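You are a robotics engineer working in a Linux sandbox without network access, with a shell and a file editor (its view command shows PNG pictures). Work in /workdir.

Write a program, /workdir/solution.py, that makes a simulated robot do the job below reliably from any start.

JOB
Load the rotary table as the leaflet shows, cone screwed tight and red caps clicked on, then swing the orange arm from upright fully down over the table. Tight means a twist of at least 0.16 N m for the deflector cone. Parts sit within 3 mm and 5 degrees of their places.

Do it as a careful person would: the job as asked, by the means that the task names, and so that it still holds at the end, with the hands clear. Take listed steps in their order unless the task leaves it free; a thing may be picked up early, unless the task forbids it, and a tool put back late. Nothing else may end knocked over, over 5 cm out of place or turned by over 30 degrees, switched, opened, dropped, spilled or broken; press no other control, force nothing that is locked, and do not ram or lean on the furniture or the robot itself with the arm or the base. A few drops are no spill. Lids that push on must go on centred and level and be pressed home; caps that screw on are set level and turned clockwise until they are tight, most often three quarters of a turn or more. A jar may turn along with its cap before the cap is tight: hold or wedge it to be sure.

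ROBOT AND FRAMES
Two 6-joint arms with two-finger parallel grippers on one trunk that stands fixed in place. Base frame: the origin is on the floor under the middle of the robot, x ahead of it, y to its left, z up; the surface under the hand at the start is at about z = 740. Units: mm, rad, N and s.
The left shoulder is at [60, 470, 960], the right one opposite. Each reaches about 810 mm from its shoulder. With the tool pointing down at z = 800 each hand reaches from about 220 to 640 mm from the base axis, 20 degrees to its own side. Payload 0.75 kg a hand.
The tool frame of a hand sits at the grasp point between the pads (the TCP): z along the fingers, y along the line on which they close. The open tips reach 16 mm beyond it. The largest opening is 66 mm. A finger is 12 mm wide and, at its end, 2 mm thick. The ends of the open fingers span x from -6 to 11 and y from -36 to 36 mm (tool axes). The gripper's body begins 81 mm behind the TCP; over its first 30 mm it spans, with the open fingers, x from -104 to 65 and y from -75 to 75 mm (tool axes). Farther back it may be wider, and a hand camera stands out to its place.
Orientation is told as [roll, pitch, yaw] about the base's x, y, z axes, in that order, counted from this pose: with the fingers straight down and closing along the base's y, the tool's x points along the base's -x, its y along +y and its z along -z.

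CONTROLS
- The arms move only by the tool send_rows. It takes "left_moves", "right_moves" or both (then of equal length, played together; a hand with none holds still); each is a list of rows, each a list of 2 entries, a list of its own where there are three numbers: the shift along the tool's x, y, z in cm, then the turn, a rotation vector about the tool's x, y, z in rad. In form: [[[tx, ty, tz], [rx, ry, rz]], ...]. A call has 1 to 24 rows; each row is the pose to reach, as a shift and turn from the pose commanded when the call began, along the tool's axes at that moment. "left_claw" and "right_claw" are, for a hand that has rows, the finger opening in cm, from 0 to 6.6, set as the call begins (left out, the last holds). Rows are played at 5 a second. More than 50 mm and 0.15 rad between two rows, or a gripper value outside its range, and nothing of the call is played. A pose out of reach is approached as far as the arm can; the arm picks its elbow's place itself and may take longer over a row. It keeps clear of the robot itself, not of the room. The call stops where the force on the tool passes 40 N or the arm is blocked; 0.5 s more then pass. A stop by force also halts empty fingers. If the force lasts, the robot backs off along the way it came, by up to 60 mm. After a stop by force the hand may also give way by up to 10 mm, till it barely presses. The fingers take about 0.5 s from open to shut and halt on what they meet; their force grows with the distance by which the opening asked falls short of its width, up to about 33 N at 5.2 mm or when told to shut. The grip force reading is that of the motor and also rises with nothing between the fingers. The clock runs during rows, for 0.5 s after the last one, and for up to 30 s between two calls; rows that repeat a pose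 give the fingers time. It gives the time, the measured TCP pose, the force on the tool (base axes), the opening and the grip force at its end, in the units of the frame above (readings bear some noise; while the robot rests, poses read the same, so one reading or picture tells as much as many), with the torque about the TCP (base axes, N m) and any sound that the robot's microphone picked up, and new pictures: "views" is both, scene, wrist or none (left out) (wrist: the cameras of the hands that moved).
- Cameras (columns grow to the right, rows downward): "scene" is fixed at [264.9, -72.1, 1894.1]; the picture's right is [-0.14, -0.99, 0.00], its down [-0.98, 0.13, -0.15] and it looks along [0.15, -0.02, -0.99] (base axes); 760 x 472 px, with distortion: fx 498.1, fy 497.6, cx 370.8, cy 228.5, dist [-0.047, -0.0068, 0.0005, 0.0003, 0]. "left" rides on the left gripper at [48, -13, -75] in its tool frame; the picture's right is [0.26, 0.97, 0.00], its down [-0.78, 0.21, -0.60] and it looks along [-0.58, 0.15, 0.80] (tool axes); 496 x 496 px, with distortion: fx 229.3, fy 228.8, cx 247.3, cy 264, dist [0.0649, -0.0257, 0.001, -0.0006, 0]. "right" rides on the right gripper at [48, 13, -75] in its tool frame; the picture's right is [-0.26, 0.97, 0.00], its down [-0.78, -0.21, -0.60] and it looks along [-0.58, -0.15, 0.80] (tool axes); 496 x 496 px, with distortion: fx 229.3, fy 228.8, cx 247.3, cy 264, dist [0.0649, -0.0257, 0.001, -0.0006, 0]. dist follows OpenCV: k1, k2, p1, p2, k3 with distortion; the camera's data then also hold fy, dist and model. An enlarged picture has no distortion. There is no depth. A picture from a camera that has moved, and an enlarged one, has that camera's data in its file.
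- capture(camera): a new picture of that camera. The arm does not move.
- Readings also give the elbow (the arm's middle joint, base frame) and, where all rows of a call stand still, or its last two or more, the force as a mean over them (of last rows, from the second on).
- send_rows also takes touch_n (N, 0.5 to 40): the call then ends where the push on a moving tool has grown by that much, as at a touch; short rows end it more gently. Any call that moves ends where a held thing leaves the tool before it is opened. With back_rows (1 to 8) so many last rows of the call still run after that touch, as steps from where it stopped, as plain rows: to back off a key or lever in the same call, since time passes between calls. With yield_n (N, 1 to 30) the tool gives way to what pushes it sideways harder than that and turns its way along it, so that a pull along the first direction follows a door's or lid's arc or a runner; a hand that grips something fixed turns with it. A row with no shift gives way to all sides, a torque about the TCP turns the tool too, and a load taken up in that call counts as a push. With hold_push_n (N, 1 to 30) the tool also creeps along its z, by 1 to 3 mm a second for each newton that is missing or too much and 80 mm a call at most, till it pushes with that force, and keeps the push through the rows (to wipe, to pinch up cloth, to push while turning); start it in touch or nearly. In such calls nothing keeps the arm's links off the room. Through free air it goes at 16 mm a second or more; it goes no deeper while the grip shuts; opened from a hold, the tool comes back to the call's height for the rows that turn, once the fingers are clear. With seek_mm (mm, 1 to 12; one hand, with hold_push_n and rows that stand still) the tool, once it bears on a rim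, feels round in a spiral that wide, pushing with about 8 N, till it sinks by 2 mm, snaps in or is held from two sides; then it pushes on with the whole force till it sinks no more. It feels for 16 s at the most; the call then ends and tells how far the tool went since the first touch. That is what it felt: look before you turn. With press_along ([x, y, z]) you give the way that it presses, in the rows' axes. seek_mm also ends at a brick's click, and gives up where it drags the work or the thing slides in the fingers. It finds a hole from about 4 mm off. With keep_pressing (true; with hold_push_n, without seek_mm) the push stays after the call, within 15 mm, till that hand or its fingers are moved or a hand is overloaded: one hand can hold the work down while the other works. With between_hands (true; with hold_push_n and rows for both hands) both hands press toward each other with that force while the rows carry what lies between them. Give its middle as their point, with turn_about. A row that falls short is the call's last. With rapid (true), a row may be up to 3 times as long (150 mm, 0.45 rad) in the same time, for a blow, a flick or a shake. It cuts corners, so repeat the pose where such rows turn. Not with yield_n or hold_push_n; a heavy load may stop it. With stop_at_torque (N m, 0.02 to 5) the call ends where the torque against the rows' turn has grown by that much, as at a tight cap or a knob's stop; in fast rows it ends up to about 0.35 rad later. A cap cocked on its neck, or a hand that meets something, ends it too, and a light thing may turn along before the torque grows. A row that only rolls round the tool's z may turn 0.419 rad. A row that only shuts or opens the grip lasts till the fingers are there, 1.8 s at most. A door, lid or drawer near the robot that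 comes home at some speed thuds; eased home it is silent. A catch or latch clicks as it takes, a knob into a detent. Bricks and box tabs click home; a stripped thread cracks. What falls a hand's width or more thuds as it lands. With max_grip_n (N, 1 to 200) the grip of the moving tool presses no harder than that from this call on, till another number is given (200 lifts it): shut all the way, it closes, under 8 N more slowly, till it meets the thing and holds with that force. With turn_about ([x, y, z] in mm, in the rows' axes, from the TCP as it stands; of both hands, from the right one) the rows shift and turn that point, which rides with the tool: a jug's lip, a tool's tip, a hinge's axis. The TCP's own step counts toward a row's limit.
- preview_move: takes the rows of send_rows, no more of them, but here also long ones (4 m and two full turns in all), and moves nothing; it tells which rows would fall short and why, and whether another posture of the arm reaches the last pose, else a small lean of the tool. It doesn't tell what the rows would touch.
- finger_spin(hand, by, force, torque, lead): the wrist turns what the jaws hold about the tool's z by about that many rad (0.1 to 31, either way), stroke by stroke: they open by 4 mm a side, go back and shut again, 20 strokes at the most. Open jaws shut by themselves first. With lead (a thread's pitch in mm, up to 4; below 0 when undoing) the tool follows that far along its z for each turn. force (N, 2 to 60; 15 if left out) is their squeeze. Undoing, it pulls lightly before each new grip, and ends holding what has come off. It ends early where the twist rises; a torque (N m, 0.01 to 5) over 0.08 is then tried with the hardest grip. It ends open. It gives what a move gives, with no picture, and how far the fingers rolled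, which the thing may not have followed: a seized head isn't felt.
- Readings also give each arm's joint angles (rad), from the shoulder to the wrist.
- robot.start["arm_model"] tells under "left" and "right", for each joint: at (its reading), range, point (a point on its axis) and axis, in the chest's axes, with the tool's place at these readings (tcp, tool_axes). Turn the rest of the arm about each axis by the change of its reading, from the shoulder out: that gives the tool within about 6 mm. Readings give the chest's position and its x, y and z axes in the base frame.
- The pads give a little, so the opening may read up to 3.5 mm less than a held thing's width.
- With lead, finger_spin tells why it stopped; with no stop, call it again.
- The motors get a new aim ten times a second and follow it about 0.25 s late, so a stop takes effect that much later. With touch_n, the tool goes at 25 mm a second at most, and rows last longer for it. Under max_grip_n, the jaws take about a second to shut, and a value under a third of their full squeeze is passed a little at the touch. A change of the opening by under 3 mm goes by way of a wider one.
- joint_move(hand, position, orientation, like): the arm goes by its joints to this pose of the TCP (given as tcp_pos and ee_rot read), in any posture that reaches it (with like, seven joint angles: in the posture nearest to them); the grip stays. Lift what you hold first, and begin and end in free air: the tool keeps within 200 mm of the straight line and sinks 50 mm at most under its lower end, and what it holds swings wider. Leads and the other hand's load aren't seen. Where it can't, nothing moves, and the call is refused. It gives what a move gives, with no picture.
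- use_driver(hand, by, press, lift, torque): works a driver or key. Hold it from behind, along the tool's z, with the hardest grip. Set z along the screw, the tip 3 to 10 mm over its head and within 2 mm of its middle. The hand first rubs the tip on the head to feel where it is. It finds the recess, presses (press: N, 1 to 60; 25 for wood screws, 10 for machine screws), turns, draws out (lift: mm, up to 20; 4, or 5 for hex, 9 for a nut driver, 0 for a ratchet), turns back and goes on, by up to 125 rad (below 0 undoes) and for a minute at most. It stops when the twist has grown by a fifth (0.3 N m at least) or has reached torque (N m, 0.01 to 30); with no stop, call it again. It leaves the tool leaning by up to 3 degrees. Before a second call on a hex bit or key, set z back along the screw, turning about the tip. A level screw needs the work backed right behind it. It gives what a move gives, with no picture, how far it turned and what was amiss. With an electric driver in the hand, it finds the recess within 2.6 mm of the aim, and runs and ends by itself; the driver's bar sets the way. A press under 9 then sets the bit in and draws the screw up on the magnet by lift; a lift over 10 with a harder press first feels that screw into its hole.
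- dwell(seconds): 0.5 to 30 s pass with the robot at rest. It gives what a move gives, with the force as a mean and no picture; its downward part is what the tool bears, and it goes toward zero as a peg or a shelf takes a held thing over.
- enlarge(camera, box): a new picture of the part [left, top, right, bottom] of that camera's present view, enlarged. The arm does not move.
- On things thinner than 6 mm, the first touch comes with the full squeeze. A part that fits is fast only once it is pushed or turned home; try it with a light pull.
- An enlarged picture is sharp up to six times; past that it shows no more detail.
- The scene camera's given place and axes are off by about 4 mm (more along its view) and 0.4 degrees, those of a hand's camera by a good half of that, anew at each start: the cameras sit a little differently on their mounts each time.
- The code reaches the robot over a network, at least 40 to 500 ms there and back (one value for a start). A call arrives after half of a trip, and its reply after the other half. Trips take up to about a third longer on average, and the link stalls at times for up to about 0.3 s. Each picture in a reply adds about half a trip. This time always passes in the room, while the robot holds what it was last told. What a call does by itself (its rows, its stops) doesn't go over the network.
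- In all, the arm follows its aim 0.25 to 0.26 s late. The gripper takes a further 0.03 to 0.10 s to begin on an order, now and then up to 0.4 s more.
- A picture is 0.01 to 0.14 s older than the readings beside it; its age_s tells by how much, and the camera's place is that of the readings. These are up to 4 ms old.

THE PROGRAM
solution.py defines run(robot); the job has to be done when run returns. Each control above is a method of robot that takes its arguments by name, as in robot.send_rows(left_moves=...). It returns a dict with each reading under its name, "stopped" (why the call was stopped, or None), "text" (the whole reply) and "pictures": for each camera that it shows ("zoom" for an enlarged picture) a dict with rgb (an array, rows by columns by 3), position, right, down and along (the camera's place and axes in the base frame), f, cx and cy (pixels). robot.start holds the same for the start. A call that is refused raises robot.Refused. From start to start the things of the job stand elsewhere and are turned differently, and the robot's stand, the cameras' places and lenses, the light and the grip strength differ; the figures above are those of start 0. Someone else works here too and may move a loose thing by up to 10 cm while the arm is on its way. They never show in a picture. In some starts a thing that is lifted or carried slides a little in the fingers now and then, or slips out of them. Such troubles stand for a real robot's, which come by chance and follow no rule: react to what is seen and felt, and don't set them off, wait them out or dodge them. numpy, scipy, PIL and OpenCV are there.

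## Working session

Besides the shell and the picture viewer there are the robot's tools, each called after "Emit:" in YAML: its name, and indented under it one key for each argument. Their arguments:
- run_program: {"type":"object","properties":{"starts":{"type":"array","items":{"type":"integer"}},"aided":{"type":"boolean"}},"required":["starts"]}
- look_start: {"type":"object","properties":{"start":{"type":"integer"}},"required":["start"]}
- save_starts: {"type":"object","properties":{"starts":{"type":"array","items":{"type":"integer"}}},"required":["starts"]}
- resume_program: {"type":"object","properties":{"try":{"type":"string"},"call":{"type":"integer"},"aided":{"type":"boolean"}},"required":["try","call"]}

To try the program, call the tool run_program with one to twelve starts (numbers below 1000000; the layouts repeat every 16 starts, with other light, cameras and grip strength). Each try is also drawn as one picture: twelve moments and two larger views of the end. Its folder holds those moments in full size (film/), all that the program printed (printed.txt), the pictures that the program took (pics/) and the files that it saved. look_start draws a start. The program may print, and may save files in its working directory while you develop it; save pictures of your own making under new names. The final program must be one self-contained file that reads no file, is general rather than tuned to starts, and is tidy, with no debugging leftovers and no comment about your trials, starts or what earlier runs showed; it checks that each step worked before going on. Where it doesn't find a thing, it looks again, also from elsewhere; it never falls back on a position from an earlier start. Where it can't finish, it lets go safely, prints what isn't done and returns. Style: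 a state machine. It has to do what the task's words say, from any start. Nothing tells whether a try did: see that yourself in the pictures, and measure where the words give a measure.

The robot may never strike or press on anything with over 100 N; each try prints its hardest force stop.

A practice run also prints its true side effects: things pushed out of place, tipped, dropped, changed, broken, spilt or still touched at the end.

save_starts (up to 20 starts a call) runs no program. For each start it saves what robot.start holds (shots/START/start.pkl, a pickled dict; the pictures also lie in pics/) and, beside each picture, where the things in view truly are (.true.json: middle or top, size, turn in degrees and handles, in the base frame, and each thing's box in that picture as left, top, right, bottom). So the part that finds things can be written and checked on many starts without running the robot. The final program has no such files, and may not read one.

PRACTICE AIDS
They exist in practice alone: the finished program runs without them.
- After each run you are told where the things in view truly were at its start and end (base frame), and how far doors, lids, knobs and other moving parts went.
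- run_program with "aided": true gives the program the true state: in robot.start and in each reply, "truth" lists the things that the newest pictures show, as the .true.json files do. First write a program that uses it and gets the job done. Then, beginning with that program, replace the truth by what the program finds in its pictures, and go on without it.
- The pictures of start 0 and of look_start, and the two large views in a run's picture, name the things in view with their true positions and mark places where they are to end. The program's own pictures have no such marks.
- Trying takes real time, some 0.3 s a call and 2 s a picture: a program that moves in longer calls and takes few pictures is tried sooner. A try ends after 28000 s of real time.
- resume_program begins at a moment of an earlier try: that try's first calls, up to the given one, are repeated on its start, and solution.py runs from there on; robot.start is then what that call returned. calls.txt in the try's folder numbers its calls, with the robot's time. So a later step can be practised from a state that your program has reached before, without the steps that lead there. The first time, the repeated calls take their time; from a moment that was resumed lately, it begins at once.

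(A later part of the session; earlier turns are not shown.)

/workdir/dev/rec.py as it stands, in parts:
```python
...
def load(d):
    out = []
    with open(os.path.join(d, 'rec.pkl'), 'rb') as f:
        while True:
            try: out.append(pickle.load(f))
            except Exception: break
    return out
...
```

View /tmp/s.png

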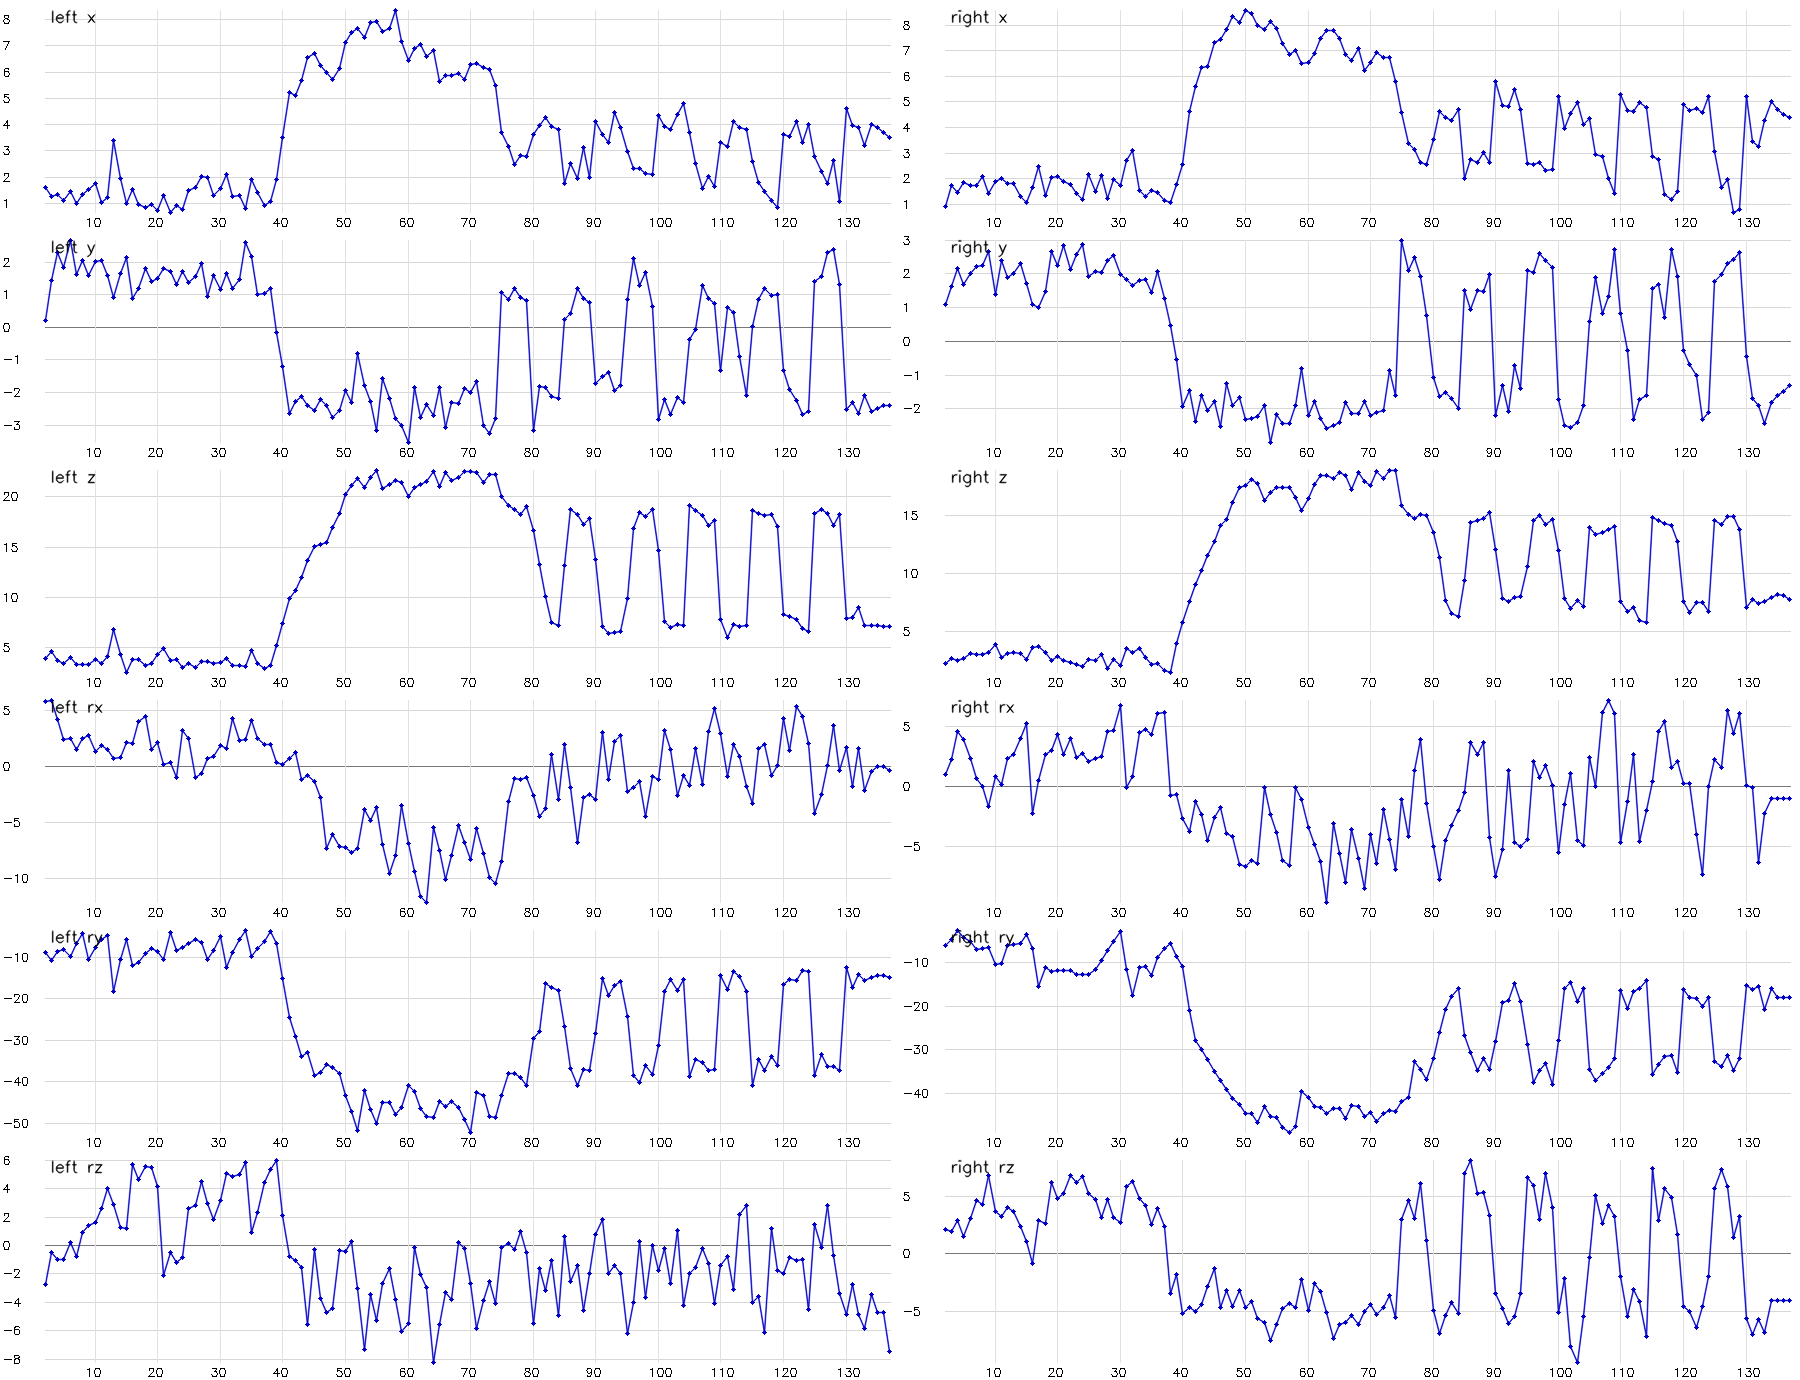

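```bash
cd /workdir
grep -E 'APPROACH|rise|!!|PLACE' runs/017_start2/log.txt | cut -c1-150 | head -150; cat src/45_world.py | sed -n 1,60p
```

```text
[43 82] APPROACH right cone at [ 191. -208.  -31.] tilt 0 -> slot[ 0.  0. 15.] cost 1.2 room 15.4 lean 0.30
[52 99] PLACE 
[53 101]   rise [-0.05 -1.47 13.92] [-1.7, -0.2, -1.3] 35.4
[55 104]   rise [0.57 0.54 0.97] [1.2, 1.1, 0.2] 35.4
[57 106]   rise [0.93 0.77 0.35] [1.6, 0.5, 8.4] 35.4
[107 207] APPROACH right arbor at [-170.  199.  -19.] tilt 0 -> slot[  0. -78.   1.] cost 0.2 room 21.9 lean -0.00
[116 223] PLACE 
[118 226]   rise [-0.05  0.02 10.79] [0.3, 0.0, 1.5] 10.7
[120 229]   rise [ 0.02  0.12 -0.39] [4.0, -0.2, 9.3] 10.7
[124 233] APPROACH right arbor at [-106.  148.  -19.] tilt 0 -> slot[-68. -39.   1.] cost 0.6 room 19.8 lean -0.00
[132 245] PLACE 
[133 247]   rise [-0.54  0.7  26.29] [1.0, 0.8, 0.5] 10.6
[135 249]   rise [ 0.68  0.57 10.39] [-0.2, 0.1, 1.7] 10.6
[137 252]   rise [ 0.16  0.07 -0.06] [2.8, 0.0, 6.9] 10.6
[141 256] APPROACH right arbor at [-169.  361.  -20.] tilt 0 -> slot[ 68. -39.   1.] cost 3.0 room 19.8 lean 0.55
[149 271] PLACE 
[150 273]   rise [ 0.97  1.   26.31] [1.0, -0.4, 0.2] 10.9
[151 274]   rise [-1.79 -0.36 18.83] [3.0, 0.5, -0.1] 10.9
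[152 275]   rise [ 1.03  0.24 15.74] [-5.8, -2.7, 4.3] 10.9
[152 275] !! place: the arbor did not go home
[154 276] PLACE 
[155 278]   rise [ 0.47 -0.86 25.38] [-0.5, -0.9, 0.7] 10.9
[156 279]   rise [-0.62  0.68 22.16] [-0.4, -0.1, 0.9] 10.9
[158 281]   rise [-0.24  0.38 15.49] [-1.0, -1.4, 8.9] 10.9
[158 281] !! place: the arbor did not go home
[160 282] PLACE 
[161 284]   rise [ 0.19 -1.45 27.36] [0.3, -0.9, 0.6] 10.9
[162 285]   rise [ 0.84  0.17 22.18] [1.4, 0.2, 0.6] 10.9
[163 286]   rise [-0.13  0.76 19.22] [0.5, -0.9, 0.0] 10.9
[164 287]   rise [ 1.51  2.45 17.5 ] [-1.6, -0.8, 9.1] 10.9
[164 287] !! place: the arbor did not go home
[166 288] PLACE 
[167 289]   rise [-0.54  1.14 26.95] [-0.5, 0.1, 1.3] 10.9
[168 290]   rise [ 1.78 -0.27 21.41] [-3.5, -0.9, -0.3] 10.9
[169 291]   rise [-0.26 -1.2  19.78] [0.3, 0.4, 0.2] 10.9
[170 293]   rise [ 0.78  1.32 11.65] [1.9, 0.4, 1.0] 10.9
[172 295]   rise [1.38 0.9  0.46] [3.9, 2.0, 14.1] 10.9
[176 299] APPROACH left arbor at [ 68. 347. -15.] tilt 0 -> slot[-0. 78.  1.] cost 5.8 room 9.5 lean 0.85
[185 318] PLACE 
[187 322]   rise [-0.43  0.14  9.66] [0.4, 0.1, 1.2] 10.7
[189 324]   rise [-0.72  0.54 -0.3 ] [2.8, -3.6, 8.1] 10.7
[193 328] APPROACH left arbor at [102. 416. -20.] tilt 0 -> slot[-68.  39.   1.] cost 6.4 room 28.8 lean 0.85
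[202 347] PLACE 
[203 348]   rise [ 0.34  1.72 23.81] [0.0, 0.6, 1.1] 10.3
[204 349]   rise [-1.09 -0.22 21.65] [-0.4, 1.6, 0.9] 10.3
[205 350]   rise [ 0.48  0.75 17.34] [-1.9, 5.8, 0.2] 10.3
[206 352]   rise [ 0.45 -0.75 14.88] [-3.6, 6.1, 4.2] 10.3
[206 352] !! place: the arbor did not go home
[208 353] PLACE 
[209 354]   rise [ 3.45  0.24 26.26] [-2.5, 7.1, 0.6] 10.3
[210 355]   rise [-0.36  1.53 20.52] [-2.9, 6.6, 0.3] 10.3
[211 356]   rise [ 0.46 -1.23 22.59] [-2.4, 4.2, 0.4] 10.3
[212 358]   rise [-0.84 -1.21 15.52] [-1.2, 1.1, 6.4] 10.3
[212 358] !! place: the arbor did not go home
[214 359] PLACE 
[215 361]   rise [ 0.73  1.21 27.09] [0.2, -1.0, 2.0] 10.3
[216 362]   rise [ 1.32 -0.02 23.51] [-3.1, 8.2, 0.4] 10.3
[218 364]   rise [ 0.14 -0.93 11.35] [0.3, -1.3, 1.5] 10.3
[220 366]   rise [-1.3  1.   0.3] [3.4, -6.0, 6.9] 10.3
[224 370] APPROACH right arbor at [192.  93. -20.] tilt 0 -> slot[68. 39.  1.] cost 7.7 room 9.0 lean 1.00
[236 398] PLACE 
[237 400]   rise [-1.12  1.3  26.43] [-3.7, -1.7, 1.5] 10.7
[239 402]   rise [ 0.12 -0.08  9.95] [1.1, 0.8, 2.5] 10.7
[241 405]   rise [-0.98 -0.21  0.29] [6.7, 4.0, 8.1] 10.7
[245 409] APPROACH right large gear at [  91. -188.  -40.] tilt 0 -> slot[  0. -78.  26.] cost 0.2 room 20.4 lean -0.00
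[254 425] PLACE 
[255 427]   rise [-1.61  0.27 40.8 ] [0.7, 0.7, -0.3] 51.2
[257 429]   rise [ 0.52 -0.32 23.69] [-0.9, 0.3, -0.7] 51.2
[259 432]   rise [ 0.81 -0.1  -0.11] [0.3, -1.1, 10.7] 51.2
[263 437] APPROACH right large gear at [ 121. -303.  -40.] tilt 0 -> slot[-68.  39.  26.] cost 0.6 room 21.8 lean -0.00
[272 452] PLACE 
[273 454]   rise [ 0.99  0.37 42.03] [1.4, 1.4, 0.4] 50.8
[275 457]   rise [-0.29  0.02 25.58] [0.3, 1.1, -0.2] 50.8
[277 460]   rise [ 1.03  0.24 -0.13] [-0.8, -0.6, 11.4] 50.8
[281 464] APPROACH right small gear at [   0. -391.  -36.] tilt 0 -> slot[-68. -39.  26.] cost 0.8 room 9.8 lean -0.00
[289 481] PLACE 
[291 484]   rise [ 0.14 -0.29 24.3 ] [0.7, 0.6, 2.1] 30.7
[293 488]   rise [ 0.07  0.37 -0.5 ] [3.5, 1.3, 11.0] 30.7
[297 492] APPROACH right small gear at [-166.  -49.  -40.] tilt 0 -> slot[-0. 78. 26.] cost 1.6 room 18.9 lean -0.00
[305 504] PLACE 
[306 505]   rise [ 0.75 -0.41 42.49] [0.8, 0.5, 1.6] 31.1
[308 508]   rise [ 0.02 -0.24 24.55] [0.8, 0.9, 1.4] 31.1
[310 511]   rise [ 0.19 -0.08 -0.51] [1.6, 0.0, 10.1] 31.1
[314 515] APPROACH right large gear at [-143. -134.  -40.] tilt 0 -> slot[68. 39. 26.] cost 1.7 room 11.0 lean 0.30
[323 536] PLACE 
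[324 537]   rise [-1.28  0.16 41.1 ] [-0.2, 0.0, -1.1] 51.0
[325 538]   rise [-0.88  0.51 37.51] [0.5, -0.5, -0.4] 51.0
[326 539]   rise [ 1.17 -1.07 34.54] [0.7, 0.8, 0.0] 51.0
[327 540]   rise [-0.19  0.57 25.52] [-0.2, 0.5, -0.2] 51.0
[329 543]   rise [ 0.49  0.91 -0.09] [2.9, 1.6, 9.6] 51.0
[333 548] APPROACH right small gear at [-150. -435.  -40.] tilt 0 -> slot[ 68. -39.  26.] cost 2.4 room 13.9 lean 0.30
[342 566] PLACE 
[343 568]   rise [-0.76  0.4  41.28] [0.0, 0.6, 1.7] 30.8
[345 571]   rise [-0.47 -0.1  25.27] [0.1, 0.3, 0.1] 30.8
[347 574]   rise [-0.15 -0.19 -0.46] [3.8, 1.1, 5.5] 30.8
[351 578] APPROACH right cap at [-158.  131.  -38.] tilt 0 -> slot[  0. -78.  43.] cost 0.9 room 18.1 lean -0.00
[359 594] PLACE 
[361 597]   rise [-0.07  0.22  6.56] [-1.1, -1.3, 0.3] 19.7
[363 600]   rise [ 0.12  0.45 -0.17] [3.0, -0.4, 22.0] 19.7
[366 604] APPROACH right cap at [-147.   60.  -38.] tilt 0 -> slot[-68. -39.  43.] cost 1.4 room 11.9 lean -0.00
[374 616] PLACE 
[375 617]   rise [ 0.81  0.05 24.34] [0.7, 1.1, 1.2] 20.1
[376 618]   rise [ 0.71 -0.02 21.02] [0.3, -0.1, 2.3] 20.1
[377 619]   rise [-0.17 -0.68 17.07] [0.7, 0.2, 1.6] 20.1
[378 620]   rise [-0.12  0.6   8.1 ] [0.7, 0.3, 1.4] 20.1
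[380 624]   rise [0.32 0.57 0.03] [4.4, 0.0, 21.0] 20.1
[383 627] APPROACH right cap at [ 73. 252. -34.] tilt 0 -> slot[ 68. -39.  43.] cost 5.1 room 30.4 lean 0.55
[393 649] PLACE 
[394 651]   rise [-0.69 -0.58 23.12] [2.0, -0.3, 1.4] 19.8
[396 653]   rise [ 1.28 -0.07  8.09] [1.0, 0.4, 1.0] 19.8
[398 656]   rise [ 0.82 -4.02 -3.  ] [5.9, 7.9, 30.4] 19.8
[401 660] APPROACH left cap at [-34. 365. -38.] tilt 0 -> slot[-0. 78. 43.] cost 7.0 room 8.3 lean 1.00
[410 680] PLACE 
[411 681]   rise [ 0.49  0.57 24.95] [-0.1, 0.4, 1.9] 19.8
[412 682]   rise [-0.42  0.68 17.35] [-1.2, 1.2, 1.6] 19.8
[413 683]   rise [ 0.4  -2.31 15.84] [0.4, -1.6, 5.7] 19.8
[413 683] !! place: the cap did not go home
[415 684] PLACE 
[417 688]   rise [ 1.88 -0.48 16.29] [-2.3, 5.0, 4.9] 19.8
[417 688] !! place: the cap did not go home
[419 689] PLACE 
[420 690]   rise [-0.49  1.13 24.75] [0.7, -0.8, 0.5] 19.8
[421 692]   rise [-1.21  0.88 19.42] [-3.3, 7.2, 1.9] 19.8
[423 694]   rise [ 1.25 -1.61 16.54] [-2.5, 5.6, 5.7] 19.8
[423 694] !! place: the cap did not go home
[425 695] PLACE 
[426 696]   rise [-0.21  0.75 24.53] [-3.2, 6.7, 2.4] 19.8
[427 697]   rise [ 1.12  2.23 16.86] [-1.2, 3.2, 1.3] 19.8
[428 698]   rise [ 0.9  -1.56 16.49] [-0.7, 1.7, 5.6] 19.8
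[428 698] !! place: the cap did not go home
[431 705] PLACE 
[438 713] APPROACH right cap at [-65. 368. -37.] tilt 0 -> slot[68. 39. 43.] cost 6.4 room 9.0 lean 0.70
[447 734] PLACE 
[448 736]   rise [ 0.02 -0.84 23.66] [0.7, 0.5, 1.6] 19.8
[449 737]   rise [-0.42  0.43 20.71] [0.8, 0.3, 1.2] 19.8
[450 738]   rise [ 0.49  0.53 17.81] [1.3, 0.8, 1.2] 19.8
[451 739]   rise [ 1.59 -1.62  9.03] [0.4, 0.4, 0.5] 19.8
[453 742]   rise [ 2.14 -4.75 -2.49] [2.9, 10.5, 29.3] 20.0
[456 746] APPROACH left cap at [180. 394. -38.] tilt 0 -> slot[-0. 78. 43.] cost 7.5 room 9.9 lean 0.85
[465 764] PLACE 
[466 766]   rise [ 0.9  -0.29 24.04] [-4.8, 6.7, 0.3] 19.9
[468 768]   rise [-0.47 -0.71 14.59] [-2.2, 3.3, 5.6] 19.9
[468 768] !! place: the cap did not go home
[470 770] PLACE 
[471 771]   rise [ 0.41 -1.31 30.44] [-1.0, 1.8, 1.1] 19.9
[473 774]   rise [ 2.88 -0.13 16.38] [-2.8, 5.4, 7.4] 19.9
[473 774] !! place: the cap did not go home
[475 776] PLACE 
[476 777]   rise [-1.08 -0.57 25.07] [0.2, 0.0, 1.8] 19.9
[477 778]   rise [-0.44 -1.   21.47] [-1.1, 3.1, 0.5] 19.9
# ---------------------------------------------------------------- what is where


class Part:
    """A part with its pose in the world; slot is its place on the rotary table once it is there."""

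    def __init__(self, shape, placed, score=0.0):
        self.shape, self.placed, self.score = shape, placed, score
        self.slot = None

    @property
    def middle(self):
        return apply(self.placed, self.shape.middle)

    @property
    def cloud(self):
        return apply(self.placed, self.shape.cloud)

    @property
    def hull(self):
        return self.shape.hull.moved(self.placed)

    @property
    def solids(self):
        return [solid.moved(self.placed) for solid in self.shape.solids]

    @property
    def top(self):
        return self.placed[2, 3] + self.shape.height

    @property
    def tilt(self):
        return np.arccos(np.clip(self.placed[2, 2], -1, 1))


class Slot:
    """A place for a part. On the rotary table, guide is what it goes into or onto, and entry the height
    above the place at which it begins to do so. push is the force that seats it."""

    def __init__(self, shape, placed, guide=None, entry=0.0, push=2.0, cost=0.0):
        self.shape, self.placed, self.guide, self.entry, self.push, self.cost = shape, placed, guide, entry, push, cost


def job_steps(table):
    """The places on the rotary table, step by step as in the leaflet."""
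    def ring(shapes, z, guides, push):
        return [Slot(shape, table @ pose(None, place + z * UP), guide, guide.top - DISC_Z - z, push)
                for shape, place, guide in zip(shapes, SOCKETS, guides)]

    sockets, arbors = ([Part(shape, table @ pose(None, place + z * UP)) for place in SOCKETS] for shape, z in ((SOCKET, 0), (ARBOR, 1)))
    gears = [LARGE_GEAR if colour == "blue" else SMALL_GEAR for colour in RING_COLOUR]
    return [[Slot(CONE, table @ pose(None, THREAD_TOP * UP), Part(HUB, table), STUD_TOP - THREAD_TOP, 3.0)],
            ring([ARBOR] * 6, 1.0, sockets, 5.0), ring(gears, 26.0, arbors, 4.0), ring([CAP] * 6, 43.0, arbors, 18.0)]


class World:
    """The rotary table, the fixtures round it and the parts."""

    def __init__(self, table):
        self.table = table
```

```bash
cd /workdir; grep -E 'in hand|offset|!!|APPROACH' runs/017_start2/log.txt | cut -c1-170 | sed -n '9,52p;68,130p'; grep -E 'on slot' runs/017_start2/log.txt | cut -c1-150
```

```text
[124 233]   offset [0.08 0.22 0.  ] share 0.82 n 149
[124 233] APPROACH right arbor at [-106.  148.  -19.] tilt 0 -> slot[-68. -39.   1.] cost 0.6 room 19.8 lean -0.00
[132 245]   in hand arbor score 0.34 at [-68.1 -40.3  67.5] moved [-0.19  0.16 -0.02] turn 0.2 tilt 0.4 zoom 3.0
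[132 245]   offset [-0.08  0.09 -0.35] share 0.70 n 147
[141 256]   offset [ 0.12  0.1  -0.89] share 0.64 n 92
[141 256] APPROACH right arbor at [-169.  361.  -20.] tilt 0 -> slot[ 68. -39.   1.] cost 3.0 room 19.8 lean 0.55
[149 271]   in hand arbor score 0.41 at [ 67.5 -40.5  69.1] moved [-0.31  0.32 -0.19] turn 0.6 tilt 0.7 zoom 2.0
[149 271]   offset [-0.34  0.81 -0.25] share 0.62 n 191
[152 275] !! place: the arbor did not go home
[154 276]   in hand arbor score 0.41 at [ 66.2 -38.   68.8] moved [ 0.02 -0.01  0.01] turn 0.0 tilt 0.2 zoom 2.0
[154 276]   offset [-0.32  0.62 -0.4 ] share 0.62 n 197
[158 281] !! place: the arbor did not go home
[160 282]   in hand arbor score 0.40 at [ 66.8 -39.6  69. ] moved [-0.03  0.    0.06] turn 0.1 tilt 0.2 zoom 2.0
[160 282]   offset [-0.29  0.73 -0.39] share 0.61 n 191
[164 287] !! place: the arbor did not go home
[166 288]   in hand arbor score 0.42 at [ 65.7 -38.6  69.2] moved [-0.   -0.02 -0.02] turn 0.0 tilt 0.3 zoom 2.0
[166 288]   offset [-0.33  0.58 -0.46] share 0.62 n 196
[176 299]   offset [-0.26  0.8  -0.58] share 0.70 n 124
[176 299] APPROACH left arbor at [ 68. 347. -15.] tilt 0 -> slot[-0. 78.  1.] cost 5.8 room 9.5 lean 0.85
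[185 318]   in hand arbor score 0.33 at [ 2.2 78.5 69.3] moved [0.3  0.04 0.4 ] turn 0.2 tilt 0.4 zoom 1.8
[185 318]   offset [-0.31  0.67 -0.5 ] share 0.66 n 231
[193 328]   offset [-0.25  0.66 -0.71] share 0.66 n 161
[193 328] APPROACH left arbor at [102. 416. -20.] tilt 0 -> slot[-68.  39.   1.] cost 6.4 room 28.8 lean 0.85
[202 347]   in hand arbor score 0.33 at [-68.8  39.9  69.6] moved [0.62 0.09 0.64] turn 0.3 tilt 0.2 zoom 1.8
[202 347]   offset [-0.25  0.38  0.24] share 0.72 n 297
[206 352] !! place: the arbor did not go home
[208 353]   in hand arbor score 0.33 at [-68.8  40.   69.5] moved [-0.08  0.03  0.13] turn 0.6 tilt 0.3 zoom 1.8
[208 353]   offset [-0.16  0.38 -0.  ] share 0.72 n 297
[212 358] !! place: the arbor did not go home
[214 359]   in hand arbor score 0.33 at [-67.3  38.6  70.9] moved [-0.22  0.06  0.18] turn 1.4 tilt 1.1 zoom 1.8
[214 359]   offset [-0.11  0.38  0.13] share 0.72 n 295
[224 370]   offset [-0.06  0.39  0.06] share 0.78 n 242
[224 370] APPROACH right arbor at [192.  93. -20.] tilt 0 -> slot[68. 39.  1.] cost 7.7 room 9.0 lean 1.00
[236 398]   in hand arbor score 0.37 at [67.3 35.7 68.4] moved [-0.24 -0.07 -0.37] turn 0.7 tilt 0.8 zoom 1.9
[236 398]   offset [ 0.2   0.8  -0.27] share 0.58 n 126
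[245 409]   offset [ 0.07  0.79 -0.06] share 0.62 n 75
[245 409] APPROACH right large gear at [  91. -188.  -40.] tilt 0 -> slot[  0. -78.  26.] cost 0.2 room 20.4 lean -0.00
[254 425]   in hand large gear score 0.39 at [ -0.3 -78.4  88.7] moved [-0.33  0.24 -0.25] turn 0.2 tilt 0.3 zoom 2.7
[254 425]   offset [0.02 0.24 0.01] share 0.97 n 82
[263 437]   offset [0.06 0.12 0.06] share 0.81 n 105
[263 437] APPROACH right large gear at [ 121. -303.  -40.] tilt 0 -> slot[-68.  39.  26.] cost 0.6 room 21.8 lean -0.00
[272 452]   in hand large gear score 0.34 at [-69.1  37.3  86.9] moved [-0.24  0.22 -0.14] turn 0.1 tilt 0.4 zoom 2.8
[272 452]   offset [-0.17  0.21  0.08] share 0.90 n 78
[281 464]   offset [-0.04  0.15  0.03] share 0.83 n 100
[351 578]   offset [ 0.07  0.18 -0.05] share 0.68 n 87
[351 578] APPROACH right cap at [-158.  131.  -38.] tilt 0 -> slot[  0. -78.  43.] cost 0.9 room 18.1 lean -0.00
[359 594]   in hand cap score 0.42 at [  0.9 -79.5  92.4] moved [-0.11  0.23 -0.43] turn 0.2 tilt 0.3 zoom 3.0
[359 594]   offset [ 0.18 -0.02  0.08] share 0.87 n 73
[366 604] APPROACH right cap at [-147.   60.  -38.] tilt 0 -> slot[-68. -39.  43.] cost 1.4 room 11.9 lean -0.00
[374 616]   in hand cap score 0.44 at [-68.6 -39.4  93.5] moved [-0.43  0.23 -0.73] turn 0.1 tilt 0.1 zoom 3.0
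[374 616]   offset [-0.4  -0.08 -0.29] share 0.79 n 103
[383 627] APPROACH right cap at [ 73. 252. -34.] tilt 0 -> slot[ 68. -39.  43.] cost 5.1 room 30.4 lean 0.55
[393 649]   in hand cap score 0.52 at [ 67.2 -39.8  94.7] moved [-0.86  0.37 -0.91] turn 0.9 tilt 1.0 zoom 2.0
[393 649]   offset [-0.55  0.16 -0.02] share 0.75 n 197
[401 660] APPROACH left cap at [-34. 365. -38.] tilt 0 -> slot[-0. 78. 43.] cost 7.0 room 8.3 lean 1.00
[410 680]   in hand cap score 0.33 at [-2.3 79.9 92.5] moved [ 1.94 -0.79 -2.57] turn 1.2 tilt 1.2 zoom 2.0
[410 680]   offset [-0.86  0.55  0.02] share 0.77 n 130
[413 683] !! place: the cap did not go home
[415 684]   in hand cap score 0.35 at [-0.7 78.5 94.7] moved [-0.01 -0.04 -0.03] turn 0.1 tilt 0.2 zoom 2.0
[415 684]   offset [-0.42  0.23 -0.28] share 0.78 n 110
[417 688] !! place: the cap did not go home
[419 689]   in hand cap score 0.34 at [ 1.9 78.4 93.3] moved [-0.07  0.06  0.12] turn 0.1 tilt 0.1 zoom 2.0
[419 689]   offset [-0.33  0.42 -0.38] share 0.77 n 105
[423 694] !! place: the cap did not go home
[425 695]   in hand cap score 0.33 at [-2.1 80.5 94.6] moved [0.   0.01 0.01] turn 0.0 tilt 0.0 zoom 2.0
[425 695]   offset [-0.55  0.78 -0.17] share 0.76 n 112
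[428 698] !! place: the cap did not go home
[431 705]   in hand cap score 0.36 at [-69.8 369.8   3.1] moved [0.14 0.01 0.04] turn 0.3 tilt 0.4 zoom 3.0
[438 713] APPROACH right cap at [-65. 368. -37.] tilt 0 -> slot[68. 39. 43.] cost 6.4 room 9.0 lean 0.70
[447 734]   in hand cap score 0.43 at [-66.9  36.9  94.1] moved [ 0.44  0.69 -2.14] turn 0.8 tilt 0.9 zoom 2.0
[447 734]   offset [-0.29 -0.01 -0.13] share 0.70 n 92
[456 746] APPROACH left cap at [180. 394. -38.] tilt 0 -> slot[-0. 78. 43.] cost 7.5 room 9.9 lean 0.85
[465 764]   in hand cap score 0.34 at [-0.5 81.7 94.5] moved [ 1.53 -0.61 -2.25] turn 0.2 tilt 0.2 zoom 2.0
[465 764]   offset [-0.4   0.62 -0.43] share 0.70 n 190
[468 768] !! place: the cap did not go home
[470 770]   in hand cap score 0.36 at [-1.  79.  92.1] moved [-0.05  0.02  0.11] turn 0.1 tilt 0.1 zoom 2.0
[470 770]   offset [-0.18  0.44 -0.76] share 0.69 n 187
[473 774] !! place: the cap did not go home
[475 776]   in hand cap score 0.32 at [ 2.1 79.8 93.2] moved [-0.   -0.01 -0.01] turn 0.0 tilt 0.3 zoom 2.0
[475 776]   offset [-0.17  0.65 -0.55] share 0.71 n 186
[479 780] !! place: the cap did not go home
[481 782]   in hand cap score 0.35 at [-2.3 80.2 92.8] moved [-0.    0.02  0.01] turn 0.1 tilt 0.4 zoom 2.0
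[481 782]   offset [-0.18  0.55 -0.7 ] share 0.70 n 195
[485 786] !! place: the cap did not go home
[488 792]   in hand cap score 0.41 at [-151.8  130.5    2.9] moved [0.12 0.08 0.12] turn 0.4 tilt 0.3 zoom 3.0
[495 801] APPROACH right cap at [-147.  127.  -37.] tilt 0 -> slot[-0. 78. 43.] cost 1.3 room 9.4 lean -0.00
[504 818]   in hand cap score 0.47 at [-0.1 77.8 93.3] moved [-0.13  0.22 -0.4 ] turn 0.4 tilt 0.4 zoom 3.0
[504 818]   offset [-0.22  0.22 -0.12] share 0.76 n 85
[511 829] APPROACH left cap at [217. 307. -38.] tilt 0 -> STOP[-150.  130.  -48.] cost 17.9 room 7.0 lean 0.85
[521 849]   in hand cap score 0.30 at [-150.5  131.9    5.6] moved [ 1.   -0.72 -2.96] turn 1.8 tilt 1.7 zoom 3.0
[521 849]   in hand cap score 0.30 at [-150.5  131.9    5.6] moved [ 1.   -0.72 -2.96] turn 1.8 tilt 1.7 zoom 3.0
[528 858] APPROACH right cap at [-148.  124.  -37.] tilt 0 -> slot[68. 39. 43.] cost 1.7 room 8.7 lean -0.00
[537 876]   in hand cap score 0.44 at [64.6 40.9 93.1] moved [-0.96  0.23 -0.12] turn 0.2 tilt 0.4 zoom 3.0
[537 876]   offset [-0.44  0.44  0.21] share 0.81 n 72
[559 920] !! The table is loaded and the orange arm is down.
[61 110]   on slot cone score 0.46 at [ 0.   0.5 32.3] moved [0.15 0.1  0.31] turn 0.7 tilt 0.7 zoom 3.6
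[107 207]   on slot cone score 0.35 at [ 0.1  0.2 29.5] moved [ 0.12  0.24 -2.74] turn 0.1 tilt 0.1 zoom 4.4
[124 233]   on slot arbor score 0.41 at [ -0.1 -77.9  29.2] moved [-0.22 -0.11 -0.32] turn 0.1 tilt 0.1 zoom 4.4
[141 256]   on slot arbor score 0.40 at [-67.8 -39.2  29. ] moved [-0.43 -0.23  0.34] turn 0.2 tilt 0.2 zoom 4.5
[176 299]   on slot arbor score 0.42 at [ 67.3 -38.7  29.2] moved [ 0.02 -0.55  0.3 ] turn 0.3 tilt 0.3 zoom 2.7
[193 328]   on slot arbor score 0.33 at [-0.5 78.9 28.5] moved [-0.19  0.19 -0.33] turn 0.3 tilt 0.3 zoom 2.7
[224 370]   on slot arbor score 0.26 at [-67.6  39.2  29.3] moved [ 0.05 -0.13 -0.27] turn 0.1 tilt 0.1 zoom 2.5
[245 409]   on slot arbor score 0.37 at [67.3 39.6 29.2] moved [-0.26 -0.18 -0.27] turn 0.2 tilt 0.2 zoom 2.8
[263 437]   on slot large gear score 0.47 at [  0.3 -78.2  34.1] moved [ 0.17 -0.3  -0.  ] turn 0.1 tilt 0.1 zoom 4.1
[281 464]   on slot large gear score 0.43 at [-67.2  39.1  34.1] moved [ 0.43 -0.02  0.09] turn 0.2 tilt 0.2 zoom 4.1
[297 492]   on slot small gear score 0.41 at [-68.1 -39.1  34. ] moved [-0.44 -0.05  0.11] turn 0.1 tilt 0.1 zoom 4.5
[314 515]   on slot small gear score 0.37 at [-0.7 78.3 34.2] moved [-0.56 -0.19  0.64] turn 0.1 tilt 0.1 zoom 4.6
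[333 548]   on slot large gear score 0.47 at [67.2 40.1 34.1] moved [-0.09  0.34  0.14] turn 0.1 tilt 0.1 zoom 3.3
[351 578]   on slot small gear score 0.50 at [ 67.2 -39.   34.1] moved [-0.41 -0.19  0.18] turn 0.1 tilt 0.1 zoom 3.6
```

```bash
cd /workdir; ls shots/2 shots/2/pics; python3 -c "
import json,glob
for f in glob.glob('shots/2/pics/*scene*.true.json'):
    d=json.load(open(f)); print(json.dumps(d)[:1500])
"; cat dev/rec.py; cat src/20_edges.py | sed -n 150,311p
```

```text
shots/2:
pics
start.pkl

shots/2/pics:
000_left.json
000_left.png
000_left.true.json
000_right.json
000_right.png
000_right.true.json
000_scene.json
000_scene.png
000_scene.true.json
{"time_s": 0.0, "things": [{"name": "arbor", "centre": [523.0, 127.0, 772.0], "size": [22.0, 22.0, 57.0], "yaw": 3.0, "tilt": 0, "foot_top_z": [744.0, 801.0], "box": [289, 162, 297, 175]}, {"name": "large gear", "centre": [576.0, -523.0, 748.0], "size": [52.0, 52.0, 16.0], "yaw": -15.0, "tilt": 0, "foot_top_z": [740.0, 756.0], "box": [509, 264, 531, 285]}, {"name": "arbor", "centre": [349.0, -72.0, 768.0], "size": [22.0, 22.0, 57.0], "yaw": 42.0, "tilt": 0, "foot_top_z": [740.0, 797.0]}, {"name": "small gear", "centre": [305.0, -655.0, 748.0], "size": [32.0, 32.0, 16.0], "yaw": 120.0, "tilt": 0, "foot_top_z": [740.0, 756.0], "box": [512, 389, 528, 403]}, {"name": "arbor", "centre": [285.0, -21.0, 768.0], "size": [22.0, 22.0, 57.0], "yaw": 174.0, "tilt": 0, "foot_top_z": [740.0, 797.0], "box": [287, 265, 295, 276]}, {"name": "large gear", "centre": [312.0, -354.0, 748.0], "size": [52.0, 52.0, 16.0], "yaw": 127.0, "tilt": 0, "foot_top_z": [740.0, 756.0], "box": [401, 318, 422, 341]}, {"name": "arbor", "centre": [287.0, 141.0, 768.0], "size": [22.0, 22.0, 57.0], "yaw": 131.0, "tilt": 0, "foot_top_z": [740.0, 797.0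], "box": [233, 234, 243, 245]}, {"name": "small gear", "centre": [289.0, -269.0, 748.0], "size": [32.0, 32.0, 16.0], "yaw": 128.0, "tilt": 0, "foot_top_z": [740.0, 756.0]}, {"name": "arbor", "centre": [647.0, -127.0, 768.0], "size": [22.0, 22.0, 57.0], "yaw": 10.0, "tilt": 0, "foot_top_z": [740.0, 797.0], "box": [394, 170, 403, 182]}, {"name": "large gear", "centre": [
"""Dev only: wraps the robot, records every call and reply."""
import pickle, time, os
class Rec:
    def __init__(s, robot):
        s.r = robot; s.start = robot.start; s.Refused = robot.Refused; s.n = 0
        s.f = open('rec.pkl', 'wb'); s.t0 = time.time()
        s._dump('start', {}, robot.start)
    def _dump(s, name, kw, rep):
        d = {k: v for k, v in rep.items() if k != 'pictures'}
        d['pictures'] = {c: {k: v for k, v in p.items() if k != 'rgb'} for c, p in rep.get('pictures', {}).items()}
        files = sorted(os.listdir('pics')) if d['pictures'] else []
        for c in d['pictures']:
            m = [f for f in files if f.endswith('_%s.png' % c)]
            d['pictures'][c]['file'] = max(m, key=lambda f: int(f.split('_')[0])) if m else None
        pickle.dump((s.n, name, kw, d, time.time() - s.t0), s.f); s.f.flush()
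    def __getattr__(s, name):
        fn = getattr(s.r, name)
        def call(**kw):
            rep = fn(**kw); s.n += 1
            s._dump(name, kw, rep)
            return rep
        return call
def load(d):
    out = []
    with open(os.path.join(d, 'rec.pkl'), 'rb') as f:
        while True:
            try: out.append(pickle.load(f))
            except Exception: break
    return out
def pic(d, e, cam=None):
    import cv2
    ps = e[3]['pictures']; p = dict(ps[cam] if cam else list(ps.values())[0])
    p['rgb'] = cv2.imread(os.path.join(d, 'pics', p['file']))[:, :, ::-1].copy()
    return p
    def fields(self):
        return self.points, self.tangents, self.across, self.sense, self.layer, self.weight

    def only(self, keep):
        return Edges(*(field[keep] for field in self.fields()))

    def moved(self, t):
        turn = t[:3, :3].T
        return Edges(apply(t, self.points), self.tangents @ turn, self.across @ turn,
                     self.sense, self.layer, self.weight)

    @staticmethod
    def join(items):
        return Edges(*(np.concatenate(f) for f in zip(*(item.fields() for item in items))))


def rim(radius, z, step, **look):
    points = circle(radius, z, max(12, int(2 * np.pi * radius / step)))
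    outward = unit(points * [1, 1, 0])
    return Edges(points, np.cross(UP, outward), outward, **look)


def line(a, b, step, across=(0, 0, 0), **look):
    a, b = np.asarray(a, float), np.asarray(b, float)
    count = max(1, int(round(np.linalg.norm(b - a) / step)))
    points = a + (np.arange(count)[:, None] + 0.5) / count * (b - a)
    return Edges(points, np.tile(unit(b - a), (count, 1)), np.tile(across, (count, 1)), **look)


def in_picture(view, edges, placed, hulls=(), margin=3):
    """The edges that the camera sees, in its axes, with their pixels and normals."""
    edges = edges.moved(placed)
    pixels = view.pixels(edges.points)
    keep = view.inside(pixels, margin) & (edges.points[:, 2] > 10)
    for hull in hulls:
        keep &= ~hull.hides(np.zeros(3), edges.points, 0.8)
    edges, pixels = edges.only(keep), pixels[keep]
    tangents = view.pixels(edges.points + 0.1 * edges.tangents) - pixels
    stretch = 10 * np.linalg.norm(tangents, axis=1) * edges.points[:, 2] / view.focal[0]
    edges.weight = edges.weight * np.minimum(stretch + 0.05, 1)
    normals = unit(tangents)[:, ::-1] * [1, -1]
    side = ((view.pixels(edges.points + 0.1 * edges.across) - pixels) * normals).sum(1)
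    return edges, pixels, normals * np.where(side < 0, -1, 1)[:, None]


def find_edges(view, edges, pixels, normals, reach):
    """For each edge point, the offset along its normal to the picture's edge, and its contrast."""
    steps = np.arange(-reach - 1.5, reach + 1.6, 0.5)
    spots = pixels[:, None] + steps[None, :, None] * normals[:, None]
    along = (normals[:, ::-1] * [1, -1])[:, None]
    slope = np.zeros((len(pixels), len(steps) - 4))
    for name in set(edges.layer):
        rows = edges.layer == name
        profile = sum(sample(view.layer(name), spots[rows] + k * along[rows]) for k in (-1, 0, 1)) / 3
        change = (profile[:, 4:] - profile[:, :-4]) / 2
        sense = edges.sense[rows, None]
        if change.ndim == 3:
            signed = change.mean(2) * sense
            change = np.where(signed >= 0, np.sqrt((change ** 2).mean(2)), signed)
        else:
            change = np.where(sense == 0, np.abs(change), change * sense)
        slope[rows] = change
    before, here, after = slope[:, :-2], slope[:, 1:-1], slope[:, 2:]
    where = steps[3:-3]
    peaks = np.where((here >= before) & (here > after), np.maximum(here, 0), 0)
    best = (np.sqrt(peaks) * np.exp(-0.5 * (where / (0.8 * reach)) ** 2)).argmax(1)
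    pick = np.arange(len(best)), best
    bend = np.minimum(before[pick] - 2 * here[pick] + after[pick], -1e-6)
    return where[best] + np.clip(0.25 * (before[pick] - after[pick]) / bend, -0.3, 0.3), peaks[pick]


class Fit:
    """A thing's pose in the camera's axes, and how well the picture bears it out."""

    def __init__(self, placed, share=0.0, count=0, spread=None):
        self.placed, self.share, self.count = placed, share, count
        self.spread = np.eye(6) * 1e6 if spread is None else spread


def fit_edges(view, outline, placed, sigma, reaches, hulls=(), prior=None):
    """Moves a pose until the edges outline(eye) lie on those of the picture.

    sigma tells how far the pose may be from the prior: three shifts and three turns, in its axes.
    """
    prior = placed if prior is None else prior
    stiffness = np.diag(1 / np.asarray(sigma, float) ** 2)
    for reach in reaches:
        edges, pixels, normals = in_picture(view, outline(inverse(placed)[:3, 3]), placed, hulls)
        if len(pixels) < 12:
            return Fit(placed)
        offset, contrast = find_edges(view, edges, pixels, normals, reach)
        trust = edges.weight * contrast ** 2 / (contrast ** 2 + 1.0)
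        axes, arms = prior[:3, :3].T, edges.points - placed[:3, 3]
        motions = [np.broadcast_to(a, arms.shape) for a in axes] + [np.cross(a, arms) for a in axes]
        slopes = np.stack([((view.pixels(edges.points + 1e-3 * m) - pixels) * normals).sum(1)
                           for m in motions], 1) * 1e3
        away = np.r_[axes @ (placed[:3, 3] - prior[:3, 3]), axes @ rotvec(placed[:3, :3] @ axes)]
        step, noise = np.zeros(6), max(0.5, 0.25 * reach)
        for scale in (2.5, 1.5, 1.0, 1.0):
            weight = trust / (1 + ((offset - slopes @ step) / (scale * noise)) ** 2) ** 2 / noise ** 2
            weight = weight * min(0.5, 60 / len(weight))
            normal = slopes.T @ (slopes * weight[:, None]) + stiffness
            step = np.linalg.solve(normal, slopes.T @ (weight * offset) - stiffness @ away)
        placed = pose(rot(step[3:] @ axes) @ placed[:3, :3], placed[:3, 3] + step[:3] @ axes)
    agree = trust * np.exp(-0.5 * ((offset - slopes @ step) / 0.7) ** 2)
    return Fit(placed, agree.sum() / edges.weight.sum(), agree.sum(), np.linalg.inv(normal))


def doubled(normals):
    return np.c_[normals[:, 0] ** 2 - normals[:, 1] ** 2, 2 * normals[:, 0] * normals[:, 1]]


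def slide(view, outline, start, span, grain, hulls=(), count=1, axes=np.eye(3)[:2]):
    """Slides a thing along two axes, up to span from a world pose; its best places as (score, pose).

    grain is the size in mm of the finest detail that is heeded.
    """
    placed = inverse(view.eye) @ start
    edges, pixels, normals = in_picture(view, outline(inverse(placed)[:3, 3]), placed, hulls, -150)
    if len(pixels) < 12:
        return []
    anchor = edges.points.mean(0)
    shrink = max(1, int(round(grain * view.focal[0] / anchor[2])))
    slants = view.free_slants(shrink)
    level = np.array([view.pixels(anchor + axis) for axis in axes @ view.eye[:3, :3]]) - view.pixels(anchor)
    reach = np.minimum(np.ceil(span * np.abs(level).sum(0) / shrink), 400).astype(int) + 1
    cells = np.round((pixels + 0.5) / shrink - 0.5).astype(int)
    low, size = cells.min(0), np.ptp(cells, axis=0) + 1
    kernel = np.zeros((size[1], size[0], 2), np.float32)
    np.add.at(kernel, tuple((cells - low).T[::-1]), doubled(normals) * (edges.weight / edges.weight.sum())[:, None])
    window = cv2.warpAffine(slants, np.c_[np.eye(2), reach - low], (size + 2 * reach).tolist(), flags=cv2.INTER_NEAREST)
    score = cv2.matchTemplate(window, kernel, cv2.TM_CCORR)
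    rows, columns = np.nonzero((score >= cv2.dilate(score, np.ones((5, 5)))) & (score > 0.05))
    shifts = (np.c_[columns, rows] - reach) * shrink @ np.linalg.inv(level)
    values = score[rows, columns] * (np.abs(shifts).max(1, initial=0) <= span)
    return [(values[k], shifted(start, shifts[k] @ axes)) for k in np.argsort(-values)[:count] if values[k] > 0]


def support(view, outline, placed, grain, hulls=()):
    """How well the picture's edges run along those of a thing at a world pose, from 0 to 1.

    Edges of all directions and on all sides have to agree. None where too little of the thing is in sight.
    """
    placed = inverse(view.eye) @ placed
    whole = outline(inverse(placed)[:3, 3])
    edges, pixels, normals = in_picture(view, whole, placed, hulls)
    if len(pixels) < 12:
        return None
    weights = edges.weight * sample(view.free, pixels[None])[0]
    share = len(pixels) / len(whole.points) * weights.sum() / edges.weight.sum()
    if share < 0.25:
        return None
    shrink = max(1, int(round(grain * view.focal[0] / edges.points[:, 2].mean())))
    slants = sample(view.slants(shrink), ((pixels + 0.5) / shrink - 0.5)[None])[0]
    directions = doubled(normals)
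    _, cell = np.unique(np.round(pixels / (2 * shrink)) @ [1, 4096], return_inverse=True)
    weights = weights / np.maximum(np.bincount(cell, weights)[cell], 1.5)
    weights = weights / np.sqrt(np.maximum(directions @ directions.T, 0) ** 2 @ weights + 1e-6)
    agreement, compass = (slants * directions).sum(1) * weights, circle(1, 0, 8)[:, :2].T
    groups = (np.ones((len(pixels), 1)), np.maximum(directions @ compass, 0),
              1.0 * ((pixels - np.average(pixels, 0, weights)) @ compass > 0))
    return np.mean([(agreement @ group / (weights @ group + 1e-6)).min() for group in groups]) * share ** 0.3
```

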